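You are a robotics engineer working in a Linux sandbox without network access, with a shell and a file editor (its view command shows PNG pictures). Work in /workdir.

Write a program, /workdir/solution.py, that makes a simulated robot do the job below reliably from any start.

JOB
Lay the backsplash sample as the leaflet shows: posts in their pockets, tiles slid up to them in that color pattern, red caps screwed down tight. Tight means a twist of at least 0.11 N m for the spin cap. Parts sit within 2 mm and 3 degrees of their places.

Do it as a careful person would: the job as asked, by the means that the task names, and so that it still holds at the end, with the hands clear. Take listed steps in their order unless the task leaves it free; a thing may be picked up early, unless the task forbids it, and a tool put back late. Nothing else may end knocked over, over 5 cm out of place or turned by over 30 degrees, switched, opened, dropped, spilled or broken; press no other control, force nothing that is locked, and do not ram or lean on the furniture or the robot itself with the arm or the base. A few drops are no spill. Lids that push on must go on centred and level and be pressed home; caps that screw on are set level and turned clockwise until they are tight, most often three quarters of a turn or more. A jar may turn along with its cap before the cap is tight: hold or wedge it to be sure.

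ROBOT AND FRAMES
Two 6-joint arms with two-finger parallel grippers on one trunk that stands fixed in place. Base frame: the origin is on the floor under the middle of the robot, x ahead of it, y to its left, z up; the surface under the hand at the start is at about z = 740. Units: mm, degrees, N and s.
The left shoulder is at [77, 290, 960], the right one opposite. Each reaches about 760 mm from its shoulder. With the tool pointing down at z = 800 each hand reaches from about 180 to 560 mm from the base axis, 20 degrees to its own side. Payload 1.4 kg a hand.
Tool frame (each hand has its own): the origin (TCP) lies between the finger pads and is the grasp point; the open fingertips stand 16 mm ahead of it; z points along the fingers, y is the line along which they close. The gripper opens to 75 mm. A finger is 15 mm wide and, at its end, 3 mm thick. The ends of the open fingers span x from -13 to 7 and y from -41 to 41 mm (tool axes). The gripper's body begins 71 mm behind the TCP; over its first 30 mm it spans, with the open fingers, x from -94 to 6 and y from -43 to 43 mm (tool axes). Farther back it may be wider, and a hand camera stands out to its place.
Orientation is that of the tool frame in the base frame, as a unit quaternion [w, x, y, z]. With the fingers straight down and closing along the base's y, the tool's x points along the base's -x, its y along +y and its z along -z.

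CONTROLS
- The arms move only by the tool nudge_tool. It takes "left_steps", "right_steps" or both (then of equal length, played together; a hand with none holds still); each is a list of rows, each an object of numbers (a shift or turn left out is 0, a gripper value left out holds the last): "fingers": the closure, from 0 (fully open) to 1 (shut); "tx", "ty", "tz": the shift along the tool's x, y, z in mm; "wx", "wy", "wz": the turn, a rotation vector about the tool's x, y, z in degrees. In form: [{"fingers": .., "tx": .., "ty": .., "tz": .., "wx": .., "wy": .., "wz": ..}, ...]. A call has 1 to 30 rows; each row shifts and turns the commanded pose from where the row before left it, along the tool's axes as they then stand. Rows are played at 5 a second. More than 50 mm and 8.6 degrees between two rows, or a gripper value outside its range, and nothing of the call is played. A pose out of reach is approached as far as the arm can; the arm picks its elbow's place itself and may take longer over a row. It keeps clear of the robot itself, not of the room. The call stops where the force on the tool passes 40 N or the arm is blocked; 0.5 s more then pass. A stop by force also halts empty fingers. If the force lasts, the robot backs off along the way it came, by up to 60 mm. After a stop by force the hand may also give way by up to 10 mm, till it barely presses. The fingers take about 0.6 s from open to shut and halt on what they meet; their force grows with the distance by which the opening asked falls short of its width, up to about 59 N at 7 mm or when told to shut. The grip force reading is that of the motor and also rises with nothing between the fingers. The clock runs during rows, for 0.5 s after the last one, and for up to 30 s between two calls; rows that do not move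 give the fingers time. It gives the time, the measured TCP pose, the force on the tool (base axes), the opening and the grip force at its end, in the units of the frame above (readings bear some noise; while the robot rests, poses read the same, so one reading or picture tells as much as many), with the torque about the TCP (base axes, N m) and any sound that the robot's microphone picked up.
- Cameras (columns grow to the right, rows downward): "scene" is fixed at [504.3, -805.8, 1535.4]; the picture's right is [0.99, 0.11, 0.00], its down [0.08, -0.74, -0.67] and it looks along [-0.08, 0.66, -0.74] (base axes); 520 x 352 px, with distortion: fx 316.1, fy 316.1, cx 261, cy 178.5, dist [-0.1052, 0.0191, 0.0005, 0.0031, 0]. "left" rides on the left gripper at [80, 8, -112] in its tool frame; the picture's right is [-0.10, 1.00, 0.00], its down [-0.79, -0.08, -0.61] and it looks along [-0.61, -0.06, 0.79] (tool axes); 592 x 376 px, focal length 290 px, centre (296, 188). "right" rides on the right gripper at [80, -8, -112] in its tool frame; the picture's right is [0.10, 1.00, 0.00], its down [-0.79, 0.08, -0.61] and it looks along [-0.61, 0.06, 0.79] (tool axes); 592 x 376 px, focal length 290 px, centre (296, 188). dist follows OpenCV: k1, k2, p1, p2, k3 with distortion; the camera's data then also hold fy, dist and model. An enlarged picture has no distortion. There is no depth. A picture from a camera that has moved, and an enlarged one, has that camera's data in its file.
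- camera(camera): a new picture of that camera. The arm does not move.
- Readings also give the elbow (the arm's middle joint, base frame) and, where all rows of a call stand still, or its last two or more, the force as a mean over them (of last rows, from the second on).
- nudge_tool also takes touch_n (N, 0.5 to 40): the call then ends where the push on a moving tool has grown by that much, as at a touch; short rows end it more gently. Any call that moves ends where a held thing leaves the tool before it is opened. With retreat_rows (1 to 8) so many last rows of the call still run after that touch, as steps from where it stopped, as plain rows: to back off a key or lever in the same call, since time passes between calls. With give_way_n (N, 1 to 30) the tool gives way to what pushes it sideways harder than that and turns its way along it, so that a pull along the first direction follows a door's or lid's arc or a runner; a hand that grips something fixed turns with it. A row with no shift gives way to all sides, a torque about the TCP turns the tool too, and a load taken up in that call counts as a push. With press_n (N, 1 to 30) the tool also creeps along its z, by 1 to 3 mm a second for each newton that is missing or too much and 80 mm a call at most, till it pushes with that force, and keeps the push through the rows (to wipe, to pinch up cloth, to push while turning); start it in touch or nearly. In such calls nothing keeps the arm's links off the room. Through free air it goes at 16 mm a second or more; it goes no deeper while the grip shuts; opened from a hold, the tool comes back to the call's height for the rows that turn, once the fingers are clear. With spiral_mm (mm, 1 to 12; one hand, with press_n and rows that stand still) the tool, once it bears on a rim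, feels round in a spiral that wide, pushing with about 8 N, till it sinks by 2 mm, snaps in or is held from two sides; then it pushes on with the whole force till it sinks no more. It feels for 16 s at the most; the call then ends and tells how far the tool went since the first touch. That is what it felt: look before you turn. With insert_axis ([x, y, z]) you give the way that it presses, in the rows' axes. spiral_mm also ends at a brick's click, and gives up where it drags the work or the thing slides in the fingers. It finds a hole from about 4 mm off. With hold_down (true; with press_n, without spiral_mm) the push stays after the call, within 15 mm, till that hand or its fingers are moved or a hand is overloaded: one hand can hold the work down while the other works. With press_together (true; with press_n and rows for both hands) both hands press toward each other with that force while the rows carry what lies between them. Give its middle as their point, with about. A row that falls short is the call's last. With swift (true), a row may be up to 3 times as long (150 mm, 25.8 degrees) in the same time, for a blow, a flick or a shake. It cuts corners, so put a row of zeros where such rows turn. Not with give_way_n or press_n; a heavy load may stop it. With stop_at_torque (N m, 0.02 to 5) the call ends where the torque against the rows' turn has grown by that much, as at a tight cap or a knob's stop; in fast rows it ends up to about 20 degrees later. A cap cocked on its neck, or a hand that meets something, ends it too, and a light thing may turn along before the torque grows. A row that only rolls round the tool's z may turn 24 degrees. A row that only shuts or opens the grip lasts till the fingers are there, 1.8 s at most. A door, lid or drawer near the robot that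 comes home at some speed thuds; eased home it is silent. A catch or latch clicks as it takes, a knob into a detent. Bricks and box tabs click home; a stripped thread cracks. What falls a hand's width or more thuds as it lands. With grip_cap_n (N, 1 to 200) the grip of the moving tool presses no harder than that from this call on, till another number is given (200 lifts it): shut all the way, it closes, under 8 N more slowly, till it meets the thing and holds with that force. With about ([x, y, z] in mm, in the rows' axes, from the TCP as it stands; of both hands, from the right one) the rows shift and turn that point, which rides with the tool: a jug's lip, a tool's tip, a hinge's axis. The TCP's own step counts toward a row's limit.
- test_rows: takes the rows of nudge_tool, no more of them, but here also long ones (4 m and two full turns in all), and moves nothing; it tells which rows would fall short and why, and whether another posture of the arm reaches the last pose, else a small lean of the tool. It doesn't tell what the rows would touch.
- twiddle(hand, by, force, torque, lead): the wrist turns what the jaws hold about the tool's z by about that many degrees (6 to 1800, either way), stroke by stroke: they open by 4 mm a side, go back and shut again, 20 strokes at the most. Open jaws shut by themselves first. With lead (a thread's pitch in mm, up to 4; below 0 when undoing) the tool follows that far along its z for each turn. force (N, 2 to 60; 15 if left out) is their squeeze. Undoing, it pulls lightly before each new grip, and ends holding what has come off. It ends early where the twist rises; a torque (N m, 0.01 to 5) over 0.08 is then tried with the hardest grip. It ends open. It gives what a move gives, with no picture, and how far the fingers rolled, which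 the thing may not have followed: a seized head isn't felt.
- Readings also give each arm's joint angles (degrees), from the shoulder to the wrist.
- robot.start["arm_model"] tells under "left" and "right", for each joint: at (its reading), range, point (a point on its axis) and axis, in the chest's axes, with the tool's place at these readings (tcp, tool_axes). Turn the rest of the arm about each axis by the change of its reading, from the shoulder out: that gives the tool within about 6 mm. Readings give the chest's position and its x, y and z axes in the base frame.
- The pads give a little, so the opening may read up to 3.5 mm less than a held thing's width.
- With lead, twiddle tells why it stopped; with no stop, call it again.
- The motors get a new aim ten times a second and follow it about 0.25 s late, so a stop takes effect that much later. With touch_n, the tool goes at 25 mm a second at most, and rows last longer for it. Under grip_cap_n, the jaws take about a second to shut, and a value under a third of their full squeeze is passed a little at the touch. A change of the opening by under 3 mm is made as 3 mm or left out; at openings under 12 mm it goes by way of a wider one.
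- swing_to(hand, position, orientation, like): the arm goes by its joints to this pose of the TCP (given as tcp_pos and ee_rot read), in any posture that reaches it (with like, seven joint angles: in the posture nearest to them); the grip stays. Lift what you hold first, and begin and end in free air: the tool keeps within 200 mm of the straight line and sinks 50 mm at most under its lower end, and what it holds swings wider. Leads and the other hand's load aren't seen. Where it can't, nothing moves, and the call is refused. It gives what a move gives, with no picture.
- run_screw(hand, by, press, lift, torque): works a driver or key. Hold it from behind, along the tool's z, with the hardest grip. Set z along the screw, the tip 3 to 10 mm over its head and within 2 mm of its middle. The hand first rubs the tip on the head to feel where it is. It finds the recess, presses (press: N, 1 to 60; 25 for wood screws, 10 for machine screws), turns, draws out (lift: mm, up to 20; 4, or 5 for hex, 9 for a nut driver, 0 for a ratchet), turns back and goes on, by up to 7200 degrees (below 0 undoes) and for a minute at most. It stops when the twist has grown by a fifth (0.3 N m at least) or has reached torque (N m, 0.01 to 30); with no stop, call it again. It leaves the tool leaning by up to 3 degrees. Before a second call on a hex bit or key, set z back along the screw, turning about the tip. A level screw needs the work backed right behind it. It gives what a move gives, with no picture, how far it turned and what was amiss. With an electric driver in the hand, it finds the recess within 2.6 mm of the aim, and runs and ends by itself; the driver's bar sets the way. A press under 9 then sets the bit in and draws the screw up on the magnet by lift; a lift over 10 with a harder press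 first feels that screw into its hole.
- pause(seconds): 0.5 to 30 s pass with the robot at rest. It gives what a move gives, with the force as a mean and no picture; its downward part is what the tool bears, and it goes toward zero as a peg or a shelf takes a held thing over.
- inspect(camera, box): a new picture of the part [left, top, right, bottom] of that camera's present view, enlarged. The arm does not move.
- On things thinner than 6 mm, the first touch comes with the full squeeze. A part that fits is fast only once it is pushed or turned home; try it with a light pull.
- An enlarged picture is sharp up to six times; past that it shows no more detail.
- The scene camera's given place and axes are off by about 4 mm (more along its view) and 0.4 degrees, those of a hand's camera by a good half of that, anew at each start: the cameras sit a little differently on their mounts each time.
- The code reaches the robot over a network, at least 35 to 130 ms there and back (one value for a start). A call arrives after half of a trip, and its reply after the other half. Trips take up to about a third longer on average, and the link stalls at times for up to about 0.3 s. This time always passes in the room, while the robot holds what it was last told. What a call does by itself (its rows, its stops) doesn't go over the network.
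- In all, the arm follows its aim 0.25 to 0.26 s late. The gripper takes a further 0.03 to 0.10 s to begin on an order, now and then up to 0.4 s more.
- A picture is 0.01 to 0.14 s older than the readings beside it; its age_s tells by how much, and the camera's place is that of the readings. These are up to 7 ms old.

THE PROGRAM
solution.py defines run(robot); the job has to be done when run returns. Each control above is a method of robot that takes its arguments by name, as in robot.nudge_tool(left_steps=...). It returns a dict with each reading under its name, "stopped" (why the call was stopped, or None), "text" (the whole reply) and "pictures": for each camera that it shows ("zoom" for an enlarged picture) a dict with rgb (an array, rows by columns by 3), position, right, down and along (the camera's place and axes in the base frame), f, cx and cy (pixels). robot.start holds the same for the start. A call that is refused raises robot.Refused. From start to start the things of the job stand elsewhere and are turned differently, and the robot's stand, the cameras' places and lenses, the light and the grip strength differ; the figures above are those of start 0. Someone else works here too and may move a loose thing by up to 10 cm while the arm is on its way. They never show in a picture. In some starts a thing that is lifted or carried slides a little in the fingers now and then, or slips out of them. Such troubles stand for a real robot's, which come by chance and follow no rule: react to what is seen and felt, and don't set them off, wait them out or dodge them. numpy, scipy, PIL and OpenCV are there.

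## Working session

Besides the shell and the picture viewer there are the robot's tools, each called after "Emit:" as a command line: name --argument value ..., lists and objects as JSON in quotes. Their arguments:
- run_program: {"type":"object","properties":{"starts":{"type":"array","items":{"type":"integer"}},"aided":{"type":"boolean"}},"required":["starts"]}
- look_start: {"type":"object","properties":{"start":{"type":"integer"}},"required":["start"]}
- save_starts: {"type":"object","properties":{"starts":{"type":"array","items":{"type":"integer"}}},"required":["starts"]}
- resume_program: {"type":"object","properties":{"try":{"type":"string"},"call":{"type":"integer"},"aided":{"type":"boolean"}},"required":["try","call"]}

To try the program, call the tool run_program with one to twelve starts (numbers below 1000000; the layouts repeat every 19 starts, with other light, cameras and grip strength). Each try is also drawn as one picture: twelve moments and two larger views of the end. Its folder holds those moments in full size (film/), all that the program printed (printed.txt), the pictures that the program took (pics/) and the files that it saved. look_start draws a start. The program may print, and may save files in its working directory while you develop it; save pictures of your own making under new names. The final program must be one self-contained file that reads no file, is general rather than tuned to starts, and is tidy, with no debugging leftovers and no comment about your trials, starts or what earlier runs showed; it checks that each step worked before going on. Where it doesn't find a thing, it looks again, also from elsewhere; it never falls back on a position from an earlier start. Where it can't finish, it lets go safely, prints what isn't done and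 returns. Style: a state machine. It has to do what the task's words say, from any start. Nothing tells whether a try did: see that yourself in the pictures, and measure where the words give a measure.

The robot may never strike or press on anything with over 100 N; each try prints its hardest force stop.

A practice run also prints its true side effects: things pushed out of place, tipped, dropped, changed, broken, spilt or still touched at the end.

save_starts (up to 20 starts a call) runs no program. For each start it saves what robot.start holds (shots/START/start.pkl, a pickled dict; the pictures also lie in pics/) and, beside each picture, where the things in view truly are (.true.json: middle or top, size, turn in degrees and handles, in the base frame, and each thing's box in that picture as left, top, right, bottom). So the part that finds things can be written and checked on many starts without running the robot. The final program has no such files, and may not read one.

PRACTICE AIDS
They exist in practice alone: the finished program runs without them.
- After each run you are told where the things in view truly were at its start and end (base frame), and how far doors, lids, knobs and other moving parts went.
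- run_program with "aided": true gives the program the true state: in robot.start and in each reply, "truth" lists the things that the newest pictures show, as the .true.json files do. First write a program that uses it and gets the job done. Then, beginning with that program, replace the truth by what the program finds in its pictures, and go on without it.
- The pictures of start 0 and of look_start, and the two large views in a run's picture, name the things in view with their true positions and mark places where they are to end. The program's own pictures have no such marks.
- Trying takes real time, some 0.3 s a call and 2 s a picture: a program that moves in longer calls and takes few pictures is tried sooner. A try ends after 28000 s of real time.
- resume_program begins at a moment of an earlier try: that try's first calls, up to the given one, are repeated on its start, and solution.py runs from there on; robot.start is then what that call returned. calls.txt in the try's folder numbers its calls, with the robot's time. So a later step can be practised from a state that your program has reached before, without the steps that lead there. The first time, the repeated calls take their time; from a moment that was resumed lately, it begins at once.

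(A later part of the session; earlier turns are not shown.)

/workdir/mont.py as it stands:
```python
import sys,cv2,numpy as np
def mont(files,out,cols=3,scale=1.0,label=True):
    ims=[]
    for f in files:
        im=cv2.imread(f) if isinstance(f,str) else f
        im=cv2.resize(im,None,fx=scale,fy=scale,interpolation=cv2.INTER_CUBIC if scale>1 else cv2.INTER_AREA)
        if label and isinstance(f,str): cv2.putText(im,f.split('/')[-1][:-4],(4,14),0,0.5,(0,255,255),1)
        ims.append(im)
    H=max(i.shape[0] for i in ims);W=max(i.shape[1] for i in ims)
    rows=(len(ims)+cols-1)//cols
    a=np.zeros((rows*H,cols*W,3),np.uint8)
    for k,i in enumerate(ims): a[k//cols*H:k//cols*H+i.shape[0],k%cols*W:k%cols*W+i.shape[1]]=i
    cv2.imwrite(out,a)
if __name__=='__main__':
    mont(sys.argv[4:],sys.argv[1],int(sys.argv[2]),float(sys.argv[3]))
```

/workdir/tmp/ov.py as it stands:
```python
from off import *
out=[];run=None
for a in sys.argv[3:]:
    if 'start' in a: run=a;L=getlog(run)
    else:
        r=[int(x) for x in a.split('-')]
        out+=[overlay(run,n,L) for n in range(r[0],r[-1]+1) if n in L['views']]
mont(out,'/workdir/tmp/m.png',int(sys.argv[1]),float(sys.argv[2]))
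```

Emit:
run_program --starts '[86,57,62,68,70,58,60,59,63,64,69,71]' --aided true

```text
start 86: the program ran to its end; ended at 1066 s after 740 calls; force stops 0; side effects: none; picture: runs/025_start86/film.png
truly, at the start (base frame, mm): tile backer board middle [545.0, -120.0, 749.0], turned 91.0 degrees; green long tile middle [600.0, -473.0, 758.0], turned -98.0 degrees; white long tile middle [653.0, 188.0, 758.0], turned -92.0 degrees; green long tile middle [574.0, 191.0, 758.0], turned -92.0 degrees; white half tile middle [520.0, -463.0, 758.0], turned -98.0 degrees; blue half tile middle [441.0, -452.0, 758.0], turned -98.0 degrees; leveling post middle [442.0, 276.0, 764.0], turned 15.0 degrees; leveling post middle [353.0, -421.0, 764.0], turned 127.0 degrees; spin cap middle [506.0, 271.0, 760.0], turned 156.0 degrees; spin cap middle [457.0, -537.0, 760.0], turned -176.0 degrees; right tile board middle [486.0, -458.0, 747.0], turned -98.0 degrees; left tile board middle [539.0, 193.0, 747.0], turned -92.0 degrees
truly, at the end (base frame, mm): tile backer board middle [545.0, -120.0, 749.0], turned 91.0 degrees; green long tile middle [572.0, -120.0, 758.0], turned 91.0 degrees; white long tile middle [517.0, -44.0, 758.0], turned -89.0 degrees; green long tile middle [520.0, -197.0, 758.0], turned -89.0 degrees; white half tile middle [574.0, -234.0, 758.0], turned -89.0 degrees; blue half tile middle [569.0, -5.0, 758.0], turned 92.0 degrees; leveling post middle [544.0, -44.0, 768.0], turned -91.0 degrees; spin cap middle [544.0, -44.0, 776.0], turned 81.0 degrees; spin cap middle [546.0, -197.0, 776.0], turned -13.0 degrees; right tile board middle [486.0, -458.0, 747.0], turned -98.0 degrees; left tile board middle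 [537.0, 193.0, 747.0], turned -92.0 degrees
[190] Setback in DRAW_NEARER: the white long tile is not where it was seen.
[332] Setback in PUT: the right hand stays 14 mm from its aim.
[344] Setback in PUT: the right hand stays 7 mm from its aim.
[739] The sample is laid and both caps are tight.
front middle g -0.5 -0.6 z4.0 y0.0; rear right whi 0.1 0.3 z4.0 y0.0; rear left gree -0.2 -0.1 z4.0 y0.0; front left whi 0.1 -0.6 z4.0 y0.0; front right bl -0.0 0.4 z4.0 y1.0; right post -0.4 -0.3 z14.0 y-2.0; right cap -0.4 -0.3 z22.0 ; left cap -0.6 0.3 z22.0

start 57: the program ran to its end; ended at 245 s after 146 calls; force stops 0; side effects: none; picture: runs/025_start57/film.png
truly, at the start (base frame, mm): tile backer board middle [382.0, -108.0, 749.0], turned -65.0 degrees; green long tile middle [537.0, -436.0, 758.0], turned -94.0 degrees; white long tile middle [542.0, 253.0, 758.0], turned -80.0 degrees; green long tile middle [463.0, 239.0, 758.0], turned -80.0 degrees; white half tile middle [457.0, -431.0, 758.0], turned -94.0 degrees; blue half tile middle [377.0, -426.0, 758.0], turned -94.0 degrees; leveling post middle [307.0, 166.0, 764.0], turned 167.0 degrees; leveling post middle [393.0, -529.0, 761.0], turned 178.0 degrees; spin cap middle [366.0, 299.0, 760.0], turned 40.0 degrees; spin cap middle [281.0, -377.0, 760.0], turned 156.0 degrees; left tile board middle [429.0, 233.0, 747.0], turned -80.0 degrees; right tile board middle [422.0, -429.0, 747.0], turned -94.0 degrees
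truly, at the end (base frame, mm): tile backer board middle [382.0, -108.0, 749.0], turned -65.0 degrees; green long tile middle [537.0, -436.0, 758.0], turned -94.0 degrees; white long tile middle [542.0, 253.0, 758.0], turned -80.0 degrees; green long tile middle [463.0, 239.0, 758.0], turned -80.0 degrees; white half tile middle [457.0, -431.0, 758.0], turned -94.0 degrees; blue half tile middle [377.0, -426.0, 758.0], turned -94.0 degrees; leveling post middle [393.0, -529.0, 761.0], turned 178.0 degrees; spin cap middle [366.0, 299.0, 760.0], turned 40.0 degrees; spin cap middle [281.0, -377.0, 760.0], turned 156.0 degrees; right tile board middle [422.0, -429.0, 747.0], turned -94.0 degrees; left tile board middle [429.0, 233.0, 747.0], turned -80.0 degrees; cold handle middle [494.0, 700.0, 787.0], turned -90.0 degrees; bearing ring middle [590.0, 700.0, 760.0], turned -90.0 degrees
[34] Setback in GRASP: the fingers closed to 0.0 mm on the post.
[48] Setback in GRASP: the fingers closed to 0.0 mm on the post.
[63] Setback in GRASP: the fingers closed to 0.0 mm on the post.
[79] Setback in GRASP: the fingers closed to 0.0 mm on the post.
[96] Setback in GRASP: the fingers closed to 0.0 mm on the post.
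[113] Setback in GRASP: the fingers closed to 0.0 mm on the post.
[128] Setback in GRASP: the fingers closed to 0.0 mm on the post.
[143] Setback in GRASP: the fingers closed to 0.0 mm on the post.
[145] Not done: left post, right post, rear left green long tile, rear right white long tile, front left white half tile, front middle green long tile, front right blue half tile, left cap, right cap.
front middle g 362.8 28.3 z4.0 y-29.0; rear right whi -336.0 271.2 z4.0 y-15.0; rear left gree -203.9 193.7 z4.0 y-15.0; front left whi 439.0 -42.1 z4.0 y-29.0; front right bl 171.5 -112.5 z4.0 y-29.0; left post -203.6 47.8 z10.0 y52.0; right post 309.8 -168.0 z7.0 y63.0; left cap -299.2 157.5 z6.0 ; right cap 124.7 -205.2 z6.0

start 62: the program ran to its end; ended at 795 s after 529 calls; force stops 0; side effects: none; picture: runs/025_start62/film.png
truly, at the start (base frame, mm): tile backer board middle [402.0, -184.0, 749.0], turned 89.0 degrees; green long tile middle [507.0, -482.0, 758.0], turned -88.0 degrees; white long tile middle [488.0, 165.0, 758.0], turned -89.0 degrees; green long tile middle [408.0, 163.0, 758.0], turned -89.0 degrees; white half tile middle [427.0, -485.0, 758.0], turned -88.0 degrees; blue half tile middle [347.0, -488.0, 758.0], turned -88.0 degrees; leveling post middle [293.0, 199.0, 764.0], turned -110.0 degrees; leveling post middle [276.0, -530.0, 764.0], turned -88.0 degrees; spin cap middle [337.0, 121.0, 760.0], turned 116.0 degrees; spin cap middle [420.0, -558.0, 760.0], turned -94.0 degrees; left tile board middle [373.0, 163.0, 747.0], turned -89.0 degrees; right tile board middle [392.0, -486.0, 747.0], turned -88.0 degrees
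truly, at the end (base frame, mm): tile backer board middle [402.0, -184.0, 749.0], turned 89.0 degrees; green long tile middle [428.0, -184.0, 758.0], turned 89.0 degrees; white long tile middle [376.0, -107.0, 758.0], turned -92.0 degrees; green long tile middle [374.0, -259.0, 758.0], turned -91.0 degrees; white half tile middle [427.0, -299.0, 758.0], turned 89.0 degrees; blue half tile middle [430.0, -69.0, 758.0], turned 89.0 degrees; leveling post middle [403.0, -107.0, 768.0], turned -93.0 degrees; spin cap middle [400.0, -260.0, 776.0], turned -122.0 degrees; spin cap middle [403.0, -107.0, 776.0], turned 77.0 degrees; right tile board middle [392.0, -486.0, 747.0], turned -88.0 degrees; left tile board middle [373.0, 163.0, 747.0], turned -89.0 degrees
[266] Setback in PUT: the right arm was stopped: stopped in row 6 (right hand): the held thing left the tool; the commanded pose is now the measured one.
[267] The green long tile has left the hand.
[528] The sample is laid and both caps are tight.
front middle g 0.5 0.4 z4.0 y0.0; rear right whi 0.1 0.9 z4.0 y-1.0; rear left gree 0.9 0.3 z4.0 y0.0; front left whi 0.1 -0.6 z4.0 y0.0; front right bl 0.9 0.4 z4.0 y0.0; right post 0.6 0.3 z14.0 y-2.0; left cap 0.4 0.7 z22.0 ; right cap 0.6 0.3 z22.0

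start 68: the program ran to its end; ended at 827 s after 537 calls; force stops 0; side effects: none; picture: runs/025_start68/film.png
truly, at the start (base frame, mm): tile backer board middle [405.0, -248.0, 749.0], turned -90.0 degrees; green long tile middle [510.0, -555.0, 758.0], turned -89.0 degrees; white long tile middle [459.0, 166.0, 758.0], turned -96.0 degrees; green long tile middle [380.0, 174.0, 758.0], turned -96.0 degrees; white half tile middle [430.0, -556.0, 758.0], turned -89.0 degrees; blue half tile middle [350.0, -557.0, 758.0], turned -89.0 degrees; leveling post middle [290.0, 91.0, 762.0], turned -95.0 degrees; leveling post middle [364.0, -638.0, 764.0], turned 21.0 degrees; spin cap middle [311.0, 202.0, 760.0], turned -79.0 degrees; spin cap middle [237.0, -476.0, 759.0], turned -33.0 degrees; left tile board middle [345.0, 178.0, 747.0], turned -96.0 degrees; right tile board middle [395.0, -557.0, 747.0], turned -89.0 degrees
truly, at the end (base frame, mm): tile backer board middle [405.0, -248.0, 749.0], turned -90.0 degrees; green long tile middle [378.0, -248.0, 758.0], turned 90.0 degrees; white long tile middle [431.0, -325.0, 758.0], turned -90.0 degrees; green long tile middle [431.0, -172.0, 758.0], turned -90.0 degrees; white half tile middle [378.0, -133.0, 758.0], turned 90.0 degrees; blue half tile middle [378.0, -363.0, 758.0], turned -89.0 degrees; leveling post middle [404.0, -172.0, 768.0], turned 89.0 degrees; leveling post middle [404.0, -325.0, 768.0], turned -92.0 degrees; spin cap middle [404.0, -325.0, 776.0], turned 150.0 degrees; spin cap middle [404.0, -172.0, 776.0], turned -147.0 degrees; right tile board middle [395.0, -557.0, 747.0], turned -89.0 degrees; left tile board middle [345.0, 178.0, 747.0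], turned -96.0 degrees; bearing ring middle [540.0, 600.0, 760.0], turned -90.0 degrees; diverter board middle [550.0, 635.0, 748.0], turned -90.0 degrees; cold cartridge middle [570.0, 683.0, 775.0], turned -90.0 degrees; spout cap middle [625.0, 600.0, 771.0], turned -90.0 degrees
[536] The sample is laid and both caps are tight.
front middle g 0.0 -0.6 z4.0 y0.0; rear right whi 0.6 -0.4 z4.0 y0.0; rear left gree 0.4 -0.4 z4.0 y0.0; front left whi -0.4 -0.6 z4.0 y0.0; front right bl 0.4 -0.6 z4.0 y1.0; left post 0.4 -1.0 z14.0 y-1.0; right post 0.6 -1.0 z14.0 y-2.0; right cap 0.6 -1.0 z22.0 ; left cap 0.4 -1.0 z22.0

start 70: the program ran to its end; ended at 847 s after 557 calls; force stops 0; side effects: none; picture: runs/025_start70/film.png
truly, at the start (base frame, mm): tile backer board middle [462.0, -225.0, 749.0], turned -94.0 degrees; green long tile middle [545.0, -527.0, 758.0], turned -87.0 degrees; white long tile middle [564.0, 113.0, 758.0], turned -84.0 degrees; green long tile middle [484.0, 106.0, 758.0], turned -84.0 degrees; white half tile middle [465.0, -531.0, 758.0], turned -87.0 degrees; blue half tile middle [385.0, -536.0, 758.0], turned -87.0 degrees; leveling post middle [325.0, 169.0, 764.0], turned 119.0 degrees; leveling post middle [481.0, -631.0, 761.0], turned 85.0 degrees; spin cap middle [312.0, 67.0, 760.0], turned 95.0 degrees; spin cap middle [345.0, -617.0, 760.0], turned -29.0 degrees; right tile board middle [430.0, -534.0, 747.0], turned -87.0 degrees; left tile board middle [450.0, 102.0, 747.0], turned -84.0 degrees
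truly, at the end (base frame, mm): tile backer board middle [462.0, -225.0, 749.0], turned -94.0 degrees; green long tile middle [435.0, -223.0, 758.0], turned 86.0 degrees; white long tile middle [483.0, -303.0, 758.0], turned -95.0 degrees; green long tile middle [495.0, -151.0, 758.0], turned -95.0 degrees; white half tile middle [444.0, -109.0, 758.0], turned 85.0 degrees; blue half tile middle [427.0, -338.0, 758.0], turned -94.0 degrees; leveling post middle [467.0, -149.0, 768.0], turned 84.0 degrees; leveling post middle [456.0, -302.0, 768.0], turned 83.0 degrees; spin cap middle [467.0, -149.0, 776.0], turned -20.0 degrees; spin cap middle [456.0, -302.0, 776.0], turned 38.0 degrees; right tile board middle [430.0, -534.0, 747.0], turned -87.0 degrees; left tile board middle [450.0, 102.0, 747.0], turned -84.0 degrees
[556] The sample is laid and both caps are tight.
front middle g -0.1 -0.7 z4.0 y0.0; rear right whi -0.1 -0.0 z4.0 y-1.0; rear left gree 0.3 1.4 z4.0 y-1.0; front left whi 0.1 0.4 z4.0 y-1.0; front right bl 0.6 -0.6 z4.0 y0.0; left post 0.2 -0.3 z14.0 y-2.0; right post 0.8 -0.6 z14.0 y-3.0; left cap 0.2 -0.3 z22.0 ; right cap 0.8 -0.6 z22.0

start 58: the program ran to its end; ended at 827 s after 545 calls; force stops 0; side effects: none; picture: runs/025_start58/film.png
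truly, at the start (base frame, mm): tile backer board middle [384.0, -97.0, 749.0], turned -98.0 degrees; green long tile middle [533.0, -512.0, 758.0], turned -79.0 degrees; white long tile middle [510.0, 205.0, 758.0], turned -90.0 degrees; green long tile middle [430.0, 205.0, 758.0], turned -90.0 degrees; white half tile middle [455.0, -528.0, 758.0], turned -79.0 degrees; blue half tile middle [376.0, -544.0, 758.0], turned -79.0 degrees; leveling post middle [307.0, 226.0, 764.0], turned -152.0 degrees; leveling post middle [354.0, -457.0, 763.0], turned -149.0 degrees; spin cap middle [238.0, 227.0, 759.0], turned -111.0 degrees; spin cap middle [416.0, -453.0, 760.0], turned -112.0 degrees; left tile board middle [395.0, 205.0, 747.0], turned -90.0 degrees; right tile board middle [420.0, -535.0, 747.0], turned -79.0 degrees
truly, at the end (base frame, mm): tile backer board middle [384.0, -97.0, 749.0], turned -98.0 degrees; green long tile middle [357.0, -93.0, 758.0], turned 82.0 degrees; white long tile middle [400.0, -176.0, 758.0], turned -99.0 degrees; green long tile middle [421.0, -25.0, 758.0], turned -98.0 degrees; white half tile middle [373.0, 21.0, 758.0], turned 82.0 degrees; blue half tile middle [341.0, -206.0, 758.0], turned 84.0 degrees; leveling post middle [394.0, -20.0, 768.0], turned 81.0 degrees; leveling post middle [373.0, -172.0, 768.0], turned -100.0 degrees; spin cap middle [394.0, -20.0, 776.0], turned -121.0 degrees; spin cap middle [373.0, -172.0, 776.0], turned -92.0 degrees; right tile board middle [420.0, -535.0, 747.0], turned -79.0 degrees; left tile board middle [395.0, 205.0, 747.0], turned -90.0 degrees; cold handle middle [494.0, 700.0, 787.0], turned -90.0 degrees; knurled bonnet nut middle [500.0, 783.0, 766.0], turned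 -90.0 degrees
[544] The sample is laid and both caps are tight.
front middle g -0.2 -0.9 z4.0 y0.0; rear right whi -0.4 0.4 z4.0 y-1.0; rear left gree -0.0 0.2 z4.0 y0.0; front left whi -0.7 -0.9 z4.0 y0.0; front right bl -0.7 -1.0 z4.0 y2.0; left post -1.2 -0.8 z14.0 y-1.0; right post -0.6 -0.5 z14.0 y-2.0; left cap -1.2 -0.8 z22.0 ; right cap -0.6 -0.5 z22.0

start 60: the program ran to its end; ended at 923 s after 601 calls; force stops 0; side effects: none; picture: runs/025_start60/film.png
truly, at the start (base frame, mm): tile backer board middle [317.0, -152.0, 749.0], turned 99.0 degrees; green long tile middle [499.0, -499.0, 758.0], turned -96.0 degrees; white long tile middle [457.0, 179.0, 758.0], turned -99.0 degrees; green long tile middle [378.0, 192.0, 758.0], turned -99.0 degrees; white half tile middle [419.0, -490.0, 758.0], turned -96.0 degrees; blue half tile middle [339.0, -482.0, 758.0], turned -96.0 degrees; leveling post middle [197.0, 212.0, 764.0], turned -6.0 degrees; leveling post middle [407.0, -393.0, 762.0], turned -155.0 degrees; spin cap middle [303.0, 233.0, 760.0], turned 152.0 degrees; spin cap middle [418.0, -582.0, 759.0], turned 149.0 degrees; right tile board middle [384.0, -487.0, 747.0], turned -96.0 degrees; left tile board middle [344.0, 197.0, 747.0], turned -99.0 degrees; teal crew t-shirt middle [672.0, 263.0, 784.0], its own corners (two of the hem, then the upper outer ends) [[578.0, 255.0, 743.0], [682.0, 282.0, 742.0], [591.0, 134.0, 752.0], [603.0, 323.0, 741.0]], the middle of its top edge [782.0, 231.0, 744.0], 12% lying open
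truly, at the end (base frame, mm): tile backer board middle [317.0, -152.0, 749.0], turned 99.0 degrees; green long tile middle [343.0, -148.0, 758.0], turned 100.0 degrees; white long tile middle [278.0, -82.0, 758.0], turned -81.0 degrees; green long tile middle [303.0, -232.0, 758.0], turned -81.0 degrees; white half tile middle [362.0, -261.0, 758.0], turned -81.0 degrees; blue half tile middle [324.0, -35.0, 758.0], turned 100.0 degrees; leveling post middle [329.0, -228.0, 768.0], turned 99.0 degrees; leveling post middle [304.0, -77.0, 768.0], turned -83.0 degrees; spin cap middle [304.0, -77.0, 776.0], turned -2.0 degrees; spin cap middle [329.0, -228.0, 776.0], turned 8.0 degrees; right tile board middle [384.0, -487.0, 747.0], turned -96.0 degrees; cold handle middle [444.0, 650.0, 787.0], turned -90.0 degrees; left tile board middle [344.0, 197.0, 747.0], turned -99.0 degrees; bearing ring middle [540.0, 650.0, 760.0], turned -90.0 degrees; diverter board middle [550.0, 685.0, 748.0], turned -90.0 degrees; cold index cap middle [514.0, 733.0, 757.0], turned -90.0 degrees
[32] Setback in GRASP: the post is not where it was seen.
[46] Setback in GRASP: the post is not where it was seen.
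[115] The left post does not sit as it should.
[600] The sample is laid and both caps are tight.
front middle g -0.1 0.1 z4.0 y1.0; rear right whi -1.2 1.2 z4.0 y0.0; rear left gree -0.4 -0.1 z4.0 y0.0; front left whi -0.1 -1.0 z4.0 y0.0; front right bl -0.1 1.2 z4.0 y1.0; left post -0.5 0.0 z14.0 y0.0; right post -0.3 1.1 z14.0 y-2.0; right cap -0.3 1.1 z22.0 ; left cap -0.5 0.0 z22.0

start 59: the program ran to its end; ended at 941 s after 621 calls; force stops 0; side effects: none; picture: runs/025_start59/film.png
truly, at the start (base frame, mm): tile backer board middle [453.0, -5.0, 749.0], turned 103.0 degrees; green long tile middle [603.0, -351.0, 758.0], turned -97.0 degrees; white long tile middle [614.0, 301.0, 758.0], turned -93.0 degrees; green long tile middle [534.0, 305.0, 758.0], turned -93.0 degrees; white half tile middle [523.0, -341.0, 758.0], turned -97.0 degrees; blue half tile middle [444.0, -331.0, 758.0], turned -97.0 degrees; leveling post middle [408.0, 380.0, 764.0], turned 75.0 degrees; leveling post middle [501.0, -435.0, 762.0], turned -123.0 degrees; spin cap middle [337.0, 265.0, 758.0], turned -20.0 degrees; spin cap middle [377.0, -282.0, 760.0], turned -97.0 degrees; left tile board middle [499.0, 307.0, 747.0], turned -93.0 degrees; right tile board middle [489.0, -337.0, 747.0], turned -97.0 degrees
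truly, at the end (base frame, mm): tile backer board middle [453.0, -5.0, 749.0], turned 103.0 degrees; green long tile middle [479.0, 1.0, 758.0], turned -78.0 degrees; white long tile middle [411.0, 64.0, 758.0], turned -77.0 degrees; green long tile middle [443.0, -85.0, 758.0], turned 102.0 degrees; white half tile middle [504.0, -111.0, 758.0], turned 102.0 degrees; blue half tile middle [454.0, 112.0, 758.0], turned -76.0 degrees; leveling post middle [436.0, 70.0, 768.0], turned -79.0 degrees; leveling post middle [470.0, -80.0, 768.0], turned -80.0 degrees; spin cap middle [436.0, 70.0, 776.0], turned 147.0 degrees; spin cap middle [470.0, -80.0, 776.0], turned 39.0 degrees; right tile board middle [489.0, -337.0, 747.0], turned -97.0 degrees; left tile board middle [500.0, 307.0, 747.0], turned -93.0 degrees
[620] The sample is laid and both caps are tight.
front middle g -0.0 -0.3 z4.0 y-1.0; rear right whi 0.3 -1.0 z4.0 y0.0; rear left gree 0.7 1.3 z4.0 y-1.0; front left whi -0.2 0.6 z4.0 y-1.0; front right bl -0.8 -0.9 z4.0 y1.0; right post 0.5 -0.3 z14.0 y-2.0; left post -0.5 0.3 z14.0 y-3.0; right cap 0.5 -0.3 z22.0 ; left cap -0.5 0.3 z22.0

start 63: the program ran to its end; ended at 832 s after 526 calls; force stops 0; side effects: none; picture: runs/025_start63/film.png
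truly, at the start (base frame, mm): tile backer board middle [377.0, -16.0, 749.0], turned -106.0 degrees; green long tile middle [515.0, -352.0, 758.0], turned -94.0 degrees; white long tile middle [529.0, 348.0, 758.0], turned -85.0 degrees; green long tile middle [449.0, 340.0, 758.0], turned -85.0 degrees; white half tile middle [436.0, -346.0, 758.0], turned -94.0 degrees; blue half tile middle [356.0, -340.0, 758.0], turned -94.0 degrees; leveling post middle [351.0, 361.0, 764.0], turned 141.0 degrees; leveling post middle [443.0, -424.0, 764.0], turned 76.0 degrees; spin cap middle [376.0, 261.0, 760.0], turned 67.0 degrees; spin cap middle [456.0, -267.0, 760.0], turned 111.0 degrees; right tile board middle [401.0, -344.0, 747.0], turned -94.0 degrees; left tile board middle [414.0, 337.0, 747.0], turned -85.0 degrees
truly, at the end (base frame, mm): tile backer board middle [377.0, -16.0, 749.0], turned -106.0 degrees; green long tile middle [351.0, -9.0, 758.0], turned 75.0 degrees; white long tile middle [382.0, -97.0, 758.0], turned -106.0 degrees; green long tile middle [423.0, 50.0, 758.0], turned -106.0 degrees; white half tile middle [382.0, 102.0, 758.0], turned 74.0 degrees; blue half tile middle [321.0, -119.0, 758.0], turned -105.0 degrees; leveling post middle [398.0, 58.0, 768.0], turned 72.0 degrees; leveling post middle [357.0, -90.0, 768.0], turned -108.0 degrees; spin cap middle [398.0, 58.0, 776.0], turned -107.0 degrees; spin cap middle [357.0, -90.0, 776.0], turned 134.0 degrees; right tile board middle [401.0, -344.0, 747.0], turned -94.0 degrees; left tile board middle [414.0, 337.0, 747.0], turned -85.0 degrees; cold handle middle [494.0, 800.0, 787.0], turned -90.0 degrees
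[525] The sample is laid and both caps are tight.
front middle g 0.4 -0.5 z4.0 y1.0; rear right whi 0.1 0.7 z4.0 y0.0; rear left gree 0.3 -0.4 z4.0 y0.0; front left whi -0.2 -1.3 z4.0 y0.0; front right bl -0.2 1.0 z4.0 y1.0; left post -0.5 -0.2 z14.0 y-2.0; right post 0.2 1.2 z14.0 y-2.0; left cap -0.5 -0.2 z22.0 ; right cap 0.2 1.2 z22.0

start 64: the program ran to its end; ended at 984 s after 660 calls; force stops 0; side effects: none; picture: runs/025_start64/film.png
truly, at the start (base frame, mm): tile backer board middle [500.0, -162.0, 749.0], turned -101.0 degrees; green long tile middle [573.0, -498.0, 758.0], turned -89.0 degrees; white long tile middle [555.0, 151.0, 758.0], turned -97.0 degrees; green long tile middle [475.0, 161.0, 758.0], turned -97.0 degrees; white half tile middle [493.0, -499.0, 758.0], turned -89.0 degrees; blue half tile middle [413.0, -500.0, 758.0], turned -89.0 degrees; leveling post middle [329.0, 251.0, 764.0], turned -177.0 degrees; leveling post middle [283.0, -566.0, 758.0], turned 83.0 degrees; spin cap middle [414.0, 215.0, 760.0], turned 6.0 degrees; spin cap middle [324.0, -418.0, 760.0], turned 39.0 degrees; right tile board middle [458.0, -499.0, 747.0], turned -89.0 degrees; left tile board middle [441.0, 166.0, 747.0], turned -97.0 degrees
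truly, at the end (base frame, mm): tile backer board middle [501.0, -162.0, 749.0], turned -101.0 degrees; green long tile middle [474.0, -157.0, 758.0], turned -101.0 degrees; white long tile middle [512.0, -243.0, 758.0], turned -102.0 degrees; green long tile middle [542.0, -92.0, 758.0], turned -102.0 degrees; white half tile middle [497.0, -44.0, 758.0], turned 78.0 degrees; blue half tile middle [452.0, -269.0, 758.0], turned 80.0 degrees; leveling post middle [485.0, -238.0, 768.0], turned -102.0 degrees; leveling post middle [515.0, -87.0, 768.0], turned -103.0 degrees; spin cap middle [485.0, -238.0, 776.0], turned 3.0 degrees; spin cap middle [515.0, -87.0, 776.0], turned 122.0 degrees; right tile board middle [458.0, -499.0, 747.0], turned -89.0 degrees; cold handle middle [544.0, 650.0, 787.0], turned -90.0 degrees; left tile board middle [441.0, 166.0, 747.0], turned -97.0 degrees
[659] The sample is laid and both caps are tight.
front middle g 0.2 -1.1 z4.0 y0.0; rear right whi 1.0 -0.1 z4.0 y-1.0; rear left gree -0.1 0.5 z4.0 y-1.0; front left whi -0.5 -0.0 z4.0 y-1.0; front right bl -0.2 -1.3 z4.0 y1.0; right post 1.3 -1.2 z14.0 y-1.0; left post 0.1 -0.6 z14.0 y-2.0; right cap 1.3 -1.2 z22.0 ; left cap 0.1 -0.6 z22.0

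start 69: the program ran to its end; ended at 851 s after 573 calls; force stops 0; side effects: none; picture: runs/025_start69/film.png
truly, at the start (base frame, mm): tile backer board middle [363.0, -48.0, 749.0], turned -99.0 degrees; green long tile middle [474.0, -441.0, 758.0], turned -76.0 degrees; white long tile middle [459.0, 294.0, 758.0], turned -85.0 degrees; green long tile middle [379.0, 287.0, 758.0], turned -85.0 degrees; white half tile middle [396.0, -461.0, 758.0], turned -76.0 degrees; blue half tile middle [318.0, -480.0, 758.0], turned -76.0 degrees; leveling post middle [270.0, 337.0, 764.0], turned -16.0 degrees; leveling post middle [327.0, -377.0, 762.0], turned 157.0 degrees; spin cap middle [238.0, 257.0, 760.0], turned -79.0 degrees; spin cap middle [239.0, -483.0, 760.0], turned 157.0 degrees; left tile board middle [345.0, 284.0, 747.0], turned -85.0 degrees; right tile board middle [362.0, -469.0, 747.0], turned -76.0 degrees; teal crew t-shirt middle [672.0, 363.0, 784.0], its own corners (two of the hem, then the upper outer ends) [[578.0, 355.0, 743.0], [682.0, 382.0, 742.0], [591.0, 234.0, 752.0], [603.0, 422.0, 741.0]], the middle of its top edge [782.0, 331.0, 744.0], 12% lying open
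truly, at the end (base frame, mm): tile backer board middle [363.0, -48.0, 749.0], turned -99.0 degrees; green long tile middle [337.0, -43.0, 758.0], turned 81.0 degrees; white long tile middle [377.0, -128.0, 758.0], turned -100.0 degrees; green long tile middle [402.0, 23.0, 758.0], turned -100.0 degrees; white half tile middle [356.0, 70.0, 758.0], turned 81.0 degrees; blue half tile middle [318.0, -157.0, 758.0], turned 81.0 degrees; leveling post middle [376.0, 28.0, 768.0], turned -100.0 degrees; leveling post middle [350.0, -123.0, 768.0], turned -102.0 degrees; spin cap middle [376.0, 28.0, 776.0], turned 117.0 degrees; spin cap middle [350.0, -123.0, 776.0], turned 43.0 degrees; right tile board middle [362.0, -469.0, 747.0], turned -76.0 degrees; left tile board middle [345.0, 284.0, 747.0], turned -85.0 degrees; cold handle middle [444.0, 750.0, 787.0], turned -90.0 degrees; bearing ring middle [540.0, 750.0, 760.0], turned -90.0 degrees; teal crew t-shirt middle [672.0, 363.0, 784.0], its own corners (two of the hem, then the upper outer ends) [[578.0, 355.0, 743.0], [682.0, 382.0, 742.0], [591.0, 234.0, 752.0], [603.0, 422.0, 741.0]], the middle of its top edge [782.0, 331.0, 744.0], 12% lying open
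[187] The rear right white long tile does not sit as it should.
[572] The sample is laid and both caps are tight.
front middle g -0.9 -0.1 z4.0 y0.0; rear right whi 0.4 -0.1 z4.0 y-1.0; rear left gree 0.2 1.0 z4.0 y-1.0; front left whi -0.9 1.0 z4.0 y0.0; front right bl 0.1 -1.0 z4.0 y0.0; left post -0.7 1.0 z14.0 y-1.0; right post -0.3 -1.1 z14.0 y-3.0; left cap -0.7 1.0 z22.0 ; right cap -0.3 -1.1 z22.0

start 71: the program ran to its end; ended at 881 s after 576 calls; force stops 0; side effects: none; picture: runs/025_start71/film.png
truly, at the start (base frame, mm): tile backer board middle [374.0, -35.0, 749.0], turned 93.0 degrees; green long tile middle [507.0, -342.0, 758.0], turned -85.0 degrees; white long tile middle [517.0, 295.0, 758.0], turned -120.0 degrees; green long tile middle [447.0, 335.0, 758.0], turned -120.0 degrees; white half tile middle [427.0, -349.0, 758.0], turned -85.0 degrees; blue half tile middle [347.0, -355.0, 758.0], turned -85.0 degrees; leveling post middle [367.0, 338.0, 764.0], turned -16.0 degrees; leveling post middle [232.0, -427.0, 761.0], turned -168.0 degrees; spin cap middle [314.0, 380.0, 760.0], turned -173.0 degrees; spin cap middle [360.0, -436.0, 760.0], turned -36.0 degrees; right tile board middle [392.0, -352.0, 747.0], turned -85.0 degrees; left tile board middle [417.0, 352.0, 747.0], turned -120.0 degrees
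truly, at the end (base frame, mm): tile backer board middle [374.0, -35.0, 749.0], turned 93.0 degrees; green long tile middle [401.0, -33.0, 758.0], turned 93.0 degrees; white long tile middle [343.0, 40.0, 758.0], turned 93.0 degrees; green long tile middle [351.0, -113.0, 758.0], turned 92.0 degrees; white half tile middle [407.0, -148.0, 758.0], turned 93.0 degrees; blue half tile middle [394.0, 81.0, 758.0], turned 94.0 degrees; leveling post middle [370.0, 42.0, 768.0], turned -89.0 degrees; leveling post middle [378.0, -111.0, 768.0], turned -88.0 degrees; spin cap middle [370.0, 42.0, 776.0], turned 149.0 degrees; spin cap middle [378.0, -111.0, 776.0], turned 129.0 degrees; right tile board middle [392.0, -352.0, 747.0], turned -85.0 degrees; left tile board middle [417.0, 352.0, 747.0], turned -120.0 degrees
[83] The right post does not sit as it should.
[575] The sample is laid and both caps are tight.
front middle g 0.6 -0.7 z4.0 y0.0; rear right whi 0.1 0.6 z4.0 y0.0; rear left gree -0.3 0.7 z4.0 y-1.0; front left whi 0.0 -0.6 z4.0 y0.0; front right bl 0.2 0.4 z4.0 y1.0; right post 0.7 -0.0 z14.0 y-2.0; left post 0.3 -0.0 z14.0 y-1.0; right cap 0.7 -0.0 z22.0 ; left cap 0.3 -0.0 z22.0
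```

```bash
cd /workdir && cut -c1-420 runs/025_start57/log.txt | head -70; ls runs/025_start57/ | head -40
```

```text
[0 0s] SURVEY left
[20 26s] board [ 374.6 -100.1] -64.17 [('green l', 451, 248, 751, 690), ('blue ha', 376, -416, 747, 615), ('post', 294, 172, 749, 487), ('white l', 527, 261, 755, 384), ('cap', 276, -368, 744, 379), ('green l', 533, -426, 752, 372), ('cap', 347, 305, 744, 300), ('white h', 453, -421, 753, 231), ('post', 339, -34, 759, 133)] rest [('post', 391, -517, 126), ('post', 404, -171, 120), ('white h', 529, 224, 156)]
[20 26s] route right post from [339.2 -34.4 759.7] cost 0.00 right grip [-3.  0. 31.] pitch 0 
[20 26s] APPROACH right
[23 36s] GRASP right
[26 38s]  track post [-0.4 -0.2  0.2 -0.2 -2.4 -0.4] s1.00 l118 s1.00 l118
[34 48s] >> Setback in GRASP: the fingers closed to 0.0 mm on the post.
[34 48s] RECOVER right
[36 51s] route left post from [344.2 -32.1 761.5] cost 0.00 left grip [-3.  0. 31.] pitch 0 
[36 51s] APPROACH right
[42 66s] GRASP left
[45 69s]  track post [-0.7  0.8  1.4 -0.2  5.3  0.2] s1.00 l124 s1.00 l124
[48 74s] >> Setback in GRASP: the fingers closed to 0.0 mm on the post.
[48 74s] RECOVER left
[50 77s] route right post from [342.5 -26.5 759.4] cost 0.00 right grip [-3.  0. 31.] pitch 0 
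[50 77s] APPROACH left
[56 93s] GRASP right
[58 94s]  track post [-2.5 -0.7 -0.5  0.1 -2.5 -0.1] s1.00 l122 s1.00 l122
[63 101s] >> Setback in GRASP: the fingers closed to 0.0 mm on the post.
[63 101s] RECOVER right
[65 104s] route left post from [345.7 -33.7 761.1] cost 0.00 left grip [-3.  0. 31.] pitch 0 
[65 104s] APPROACH right
[71 119s] GRASP left
[74 122s]  track post [-0.7  0.8  1.1 -0.3  5.4  0.2] s1.00 l122 s1.00 l122
[79 129s] >> Setback in GRASP: the fingers closed to 0.0 mm on the post.
[79 129s] RECOVER left
[81 132s] route right post from [342.5 -26.6 759.4] cost 0.00 right grip [-3.  0. 31.] pitch 0 
[81 132s] APPROACH left
[87 147s] GRASP right
[89 148s]  track post [-2.4 -0.8 -0.6  0.1 -2.4 -0.6] s1.00 l120 s1.00 l120
[96 157s] >> Setback in GRASP: the fingers closed to 0.0 mm on the post.
[96 157s] RECOVER right
[98 160s] route left post from [345.6 -33.7 761.1] cost 0.00 left grip [-3.  0. 31.] pitch 0 
[98 160s] APPROACH right
[104 175s] GRASP left
[106 177s]  track post [-1.6  1.3  0.4 -0.3  5.3 -0.3] s1.00 l122 s1.00 l122
[113 186s] >> Setback in GRASP: the fingers closed to 0.0 mm on the post.
[113 186s] RECOVER left
[115 188s] route right post from [342.8 -26.4 759. ] cost 0.00 right grip [-3.  0. 31.] pitch 0 
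[115 188s] APPROACH left
[121 204s] GRASP right
[123 205s]  track post [-1.8 -0.3 -0.5 -0.  -2.4 -0.3] s1.00 l120 s1.00 l120
[128 212s] >> Setback in GRASP: the fingers closed to 0.0 mm on the post.
[128 212s] RECOVER right
[130 215s] route left post from [345.7 -33.6 761. ] cost 0.00 left grip [-3.  0. 31.] pitch 0 
[130 215s] APPROACH right
[136 230s] GRASP left
[139 233s]  track post [-1.2  0.6  1.3 -0.4  5.5 -0.1] s1.00 l120 s1.00 l120
[143 239s] >> Setback in GRASP: the fingers closed to 0.0 mm on the post.
[143 239s] FINISH left
[145 245s] >> Not done: left post, right post, rear left green long tile, rear right white long tile, front left white half tile, front middle green long tile, front right blue half tile, left cap, right cap.
[146 245s] TRUTH front middle g 362.8 28.3 z4.0 y-29.0; rear right whi -336.0 271.2 z4.0 y-15.0; rear left gree -203.9 193.7 z4.0 y-15.0; front left whi 439.0 -42.1 z4.0 y-29.0; front right bl 171.5 -112.5 z4.0 y-29.0; left post -203.6 47.8 z10.0 y52.0; right post 309.8 -168.0 z7.0 y63.0; left cap -299.2 157.5 z6.0 ; right cap 124.7 -205.2 z6.0 
calls.txt
film
film.png
log.pkl
log.txt
pics
printed.txt
snaps.pkl
solution.py
v000left.png
v000right.png
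v003.png
v006.png
v009.png
v014.png
v017.png
v020.png
v023.png
v026.png
v042.png
v045.png
v056.png
v058.png
v071.png
v074.png
v087.png
v089.png
v104.png
v106.png
v121.png
v123.png
v136.png
v139.png
```

View /workdir/runs/025_start57/film.png

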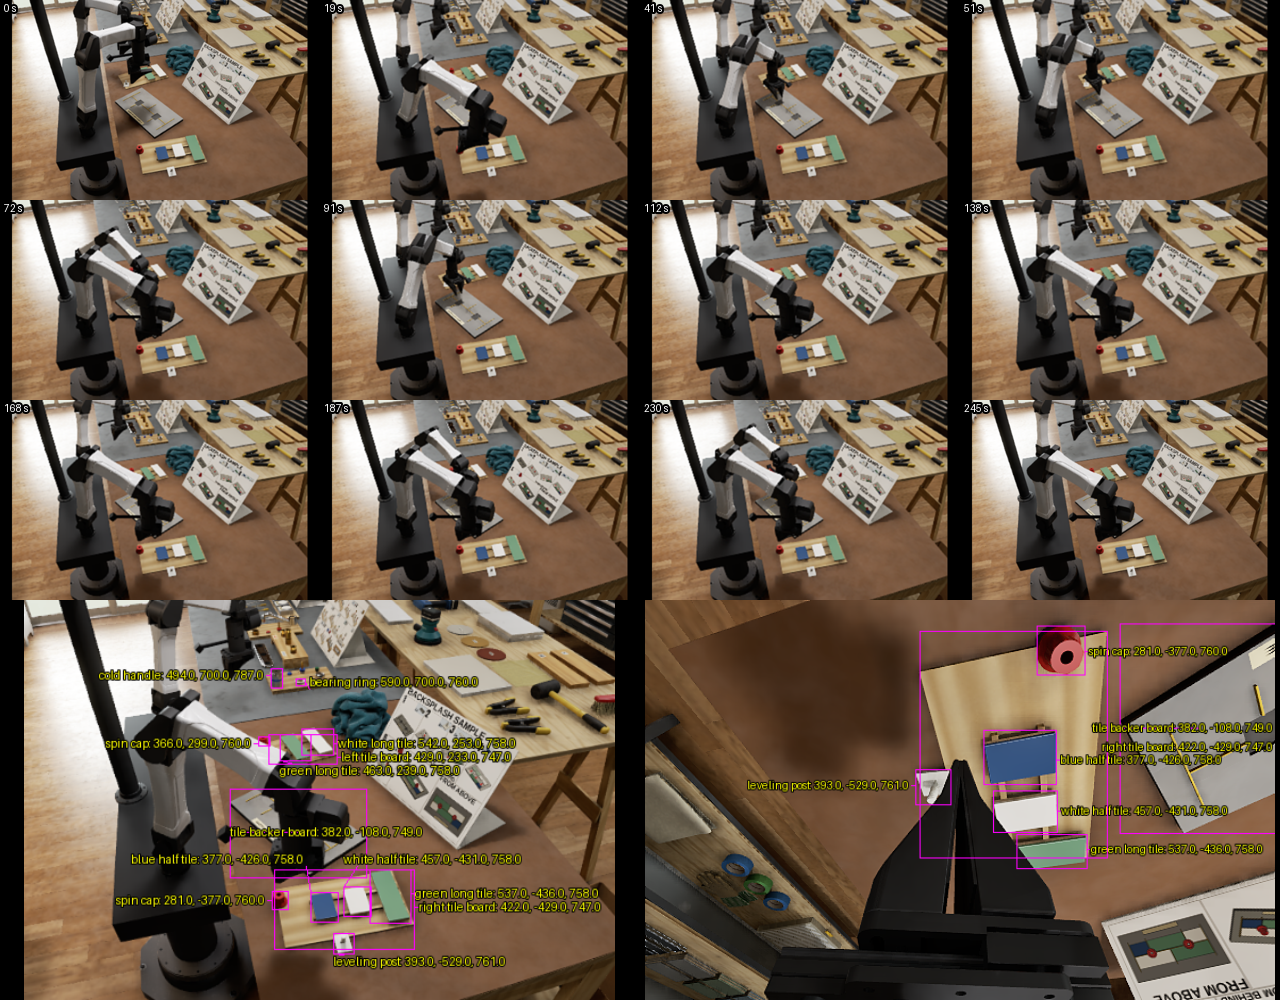

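```bash
cd /workdir/tmp && cat off.py | head -40; python3 ov.py 3 0.7 025_start57 6-45 2>&1 | tail -3
```

```text
import sys,json,glob,pickle,os
sys.path.insert(0,'/workdir')
from mont import mont
for p in ('a_geom','b_shapes','c_vision','d_robot','e_plan','f_job'): exec(open(f'/workdir/parts/{p}.py').read())
np.set_printoptions(precision=2,suppress=True,linewidth=190)
def reading_pose(r,h):
    q=r[h+'_ee_rot']; return frame(Rotation.from_quat([q[1],q[2],q[3],q[0]]).as_matrix(),r[h+'_tcp_pos'])
def loadpic(f):
    j=json.load(open(f[:-3]+'json'));j['rgb']=cv2.imread(f)[:,:,::-1].copy()
    R=np.array([j['right'],j['down'],j['along']]).T;U,_,V=np.linalg.svd(R)
    j['T']=frame(U@V,j['position']);return j
class FakeArm:
    def __init__(s,h,cal=None): s.hand=h;s.cal=cal;s.mount=None
    def true_pose(s,q): return forward(s.hand,q+(joint_error(q,s.cal.state[s.cal.TERMS[s.hand]]) if s.cal else 0))
def oldrun(run):
    log=pickle.load(open(run+'/log.pkl','rb'));cal=Calibration();arms={h:FakeArm(h,cal) for h in SIDE};views=[];truth={}
    files=[f for f in sorted(glob.glob(run+'/pics/*.png')) if '/000_' not in f];k=0
    for l in log:
        for t in l['r'].get('truth',[]): truth[(t['name'],tuple(t['centre']))]=t
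        if 'left_tcp_pos' in l['r']: r=l['r']
        if l['name'] in('camera','inspect'):
            f=files[k];k+=1;h=l['args']['camera']
            if h=='scene': continue
            j=loadpic(f);a=arms[h];a.q=inverse(h,reading_pose(r,h));a.gap=r[h+'_finger_gap']
            if a.mount is None: a.mount=inv(reading_pose(r,h))@j['T']
            v=View(j,a);v.file=f;v.given=inv(reading_pose(r,h))@j['T'];views.append(v)
    return arms,views,list(truth.values())
def draw(view,items,im=None,mask=True):
    if im is None:
        im=np.uint8(view.rgb[:,:,::-1]).copy()
        if mask: cv2.drawContours(im,cv2.findContours(view.hidden(),cv2.RETR_LIST,cv2.CHAIN_APPROX_NONE)[0],-1,(255,0,255),1)
    for kind,f in items:
        sh=SHAPES[kind];T=inv(view.camera)@f.pose
        for c in sh.contours:
            P,n=trace(c,T,view,sh.spacing*1.3);S=apply(T,P)
            for u in view.project(S[S[:,2]>30]):
                if 0<=u[0]<im.shape[1] and 0<=u[1]<im.shape[0]: im[int(u[1]):int(u[1])+1+(view.f>400),int(u[0]):int(u[0])+1+(view.f>400)]=(0,0,255) if kind!="cap" else (255,255,0)
        u=view.project(T[:3,3]);cv2.putText(im,'%s %.2f'%(kind[:7],f.support),(int(u[0])-20,int(u[1])),0,.4,(0,0,0),1)
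    return im
def startview(run,h,arm):
```

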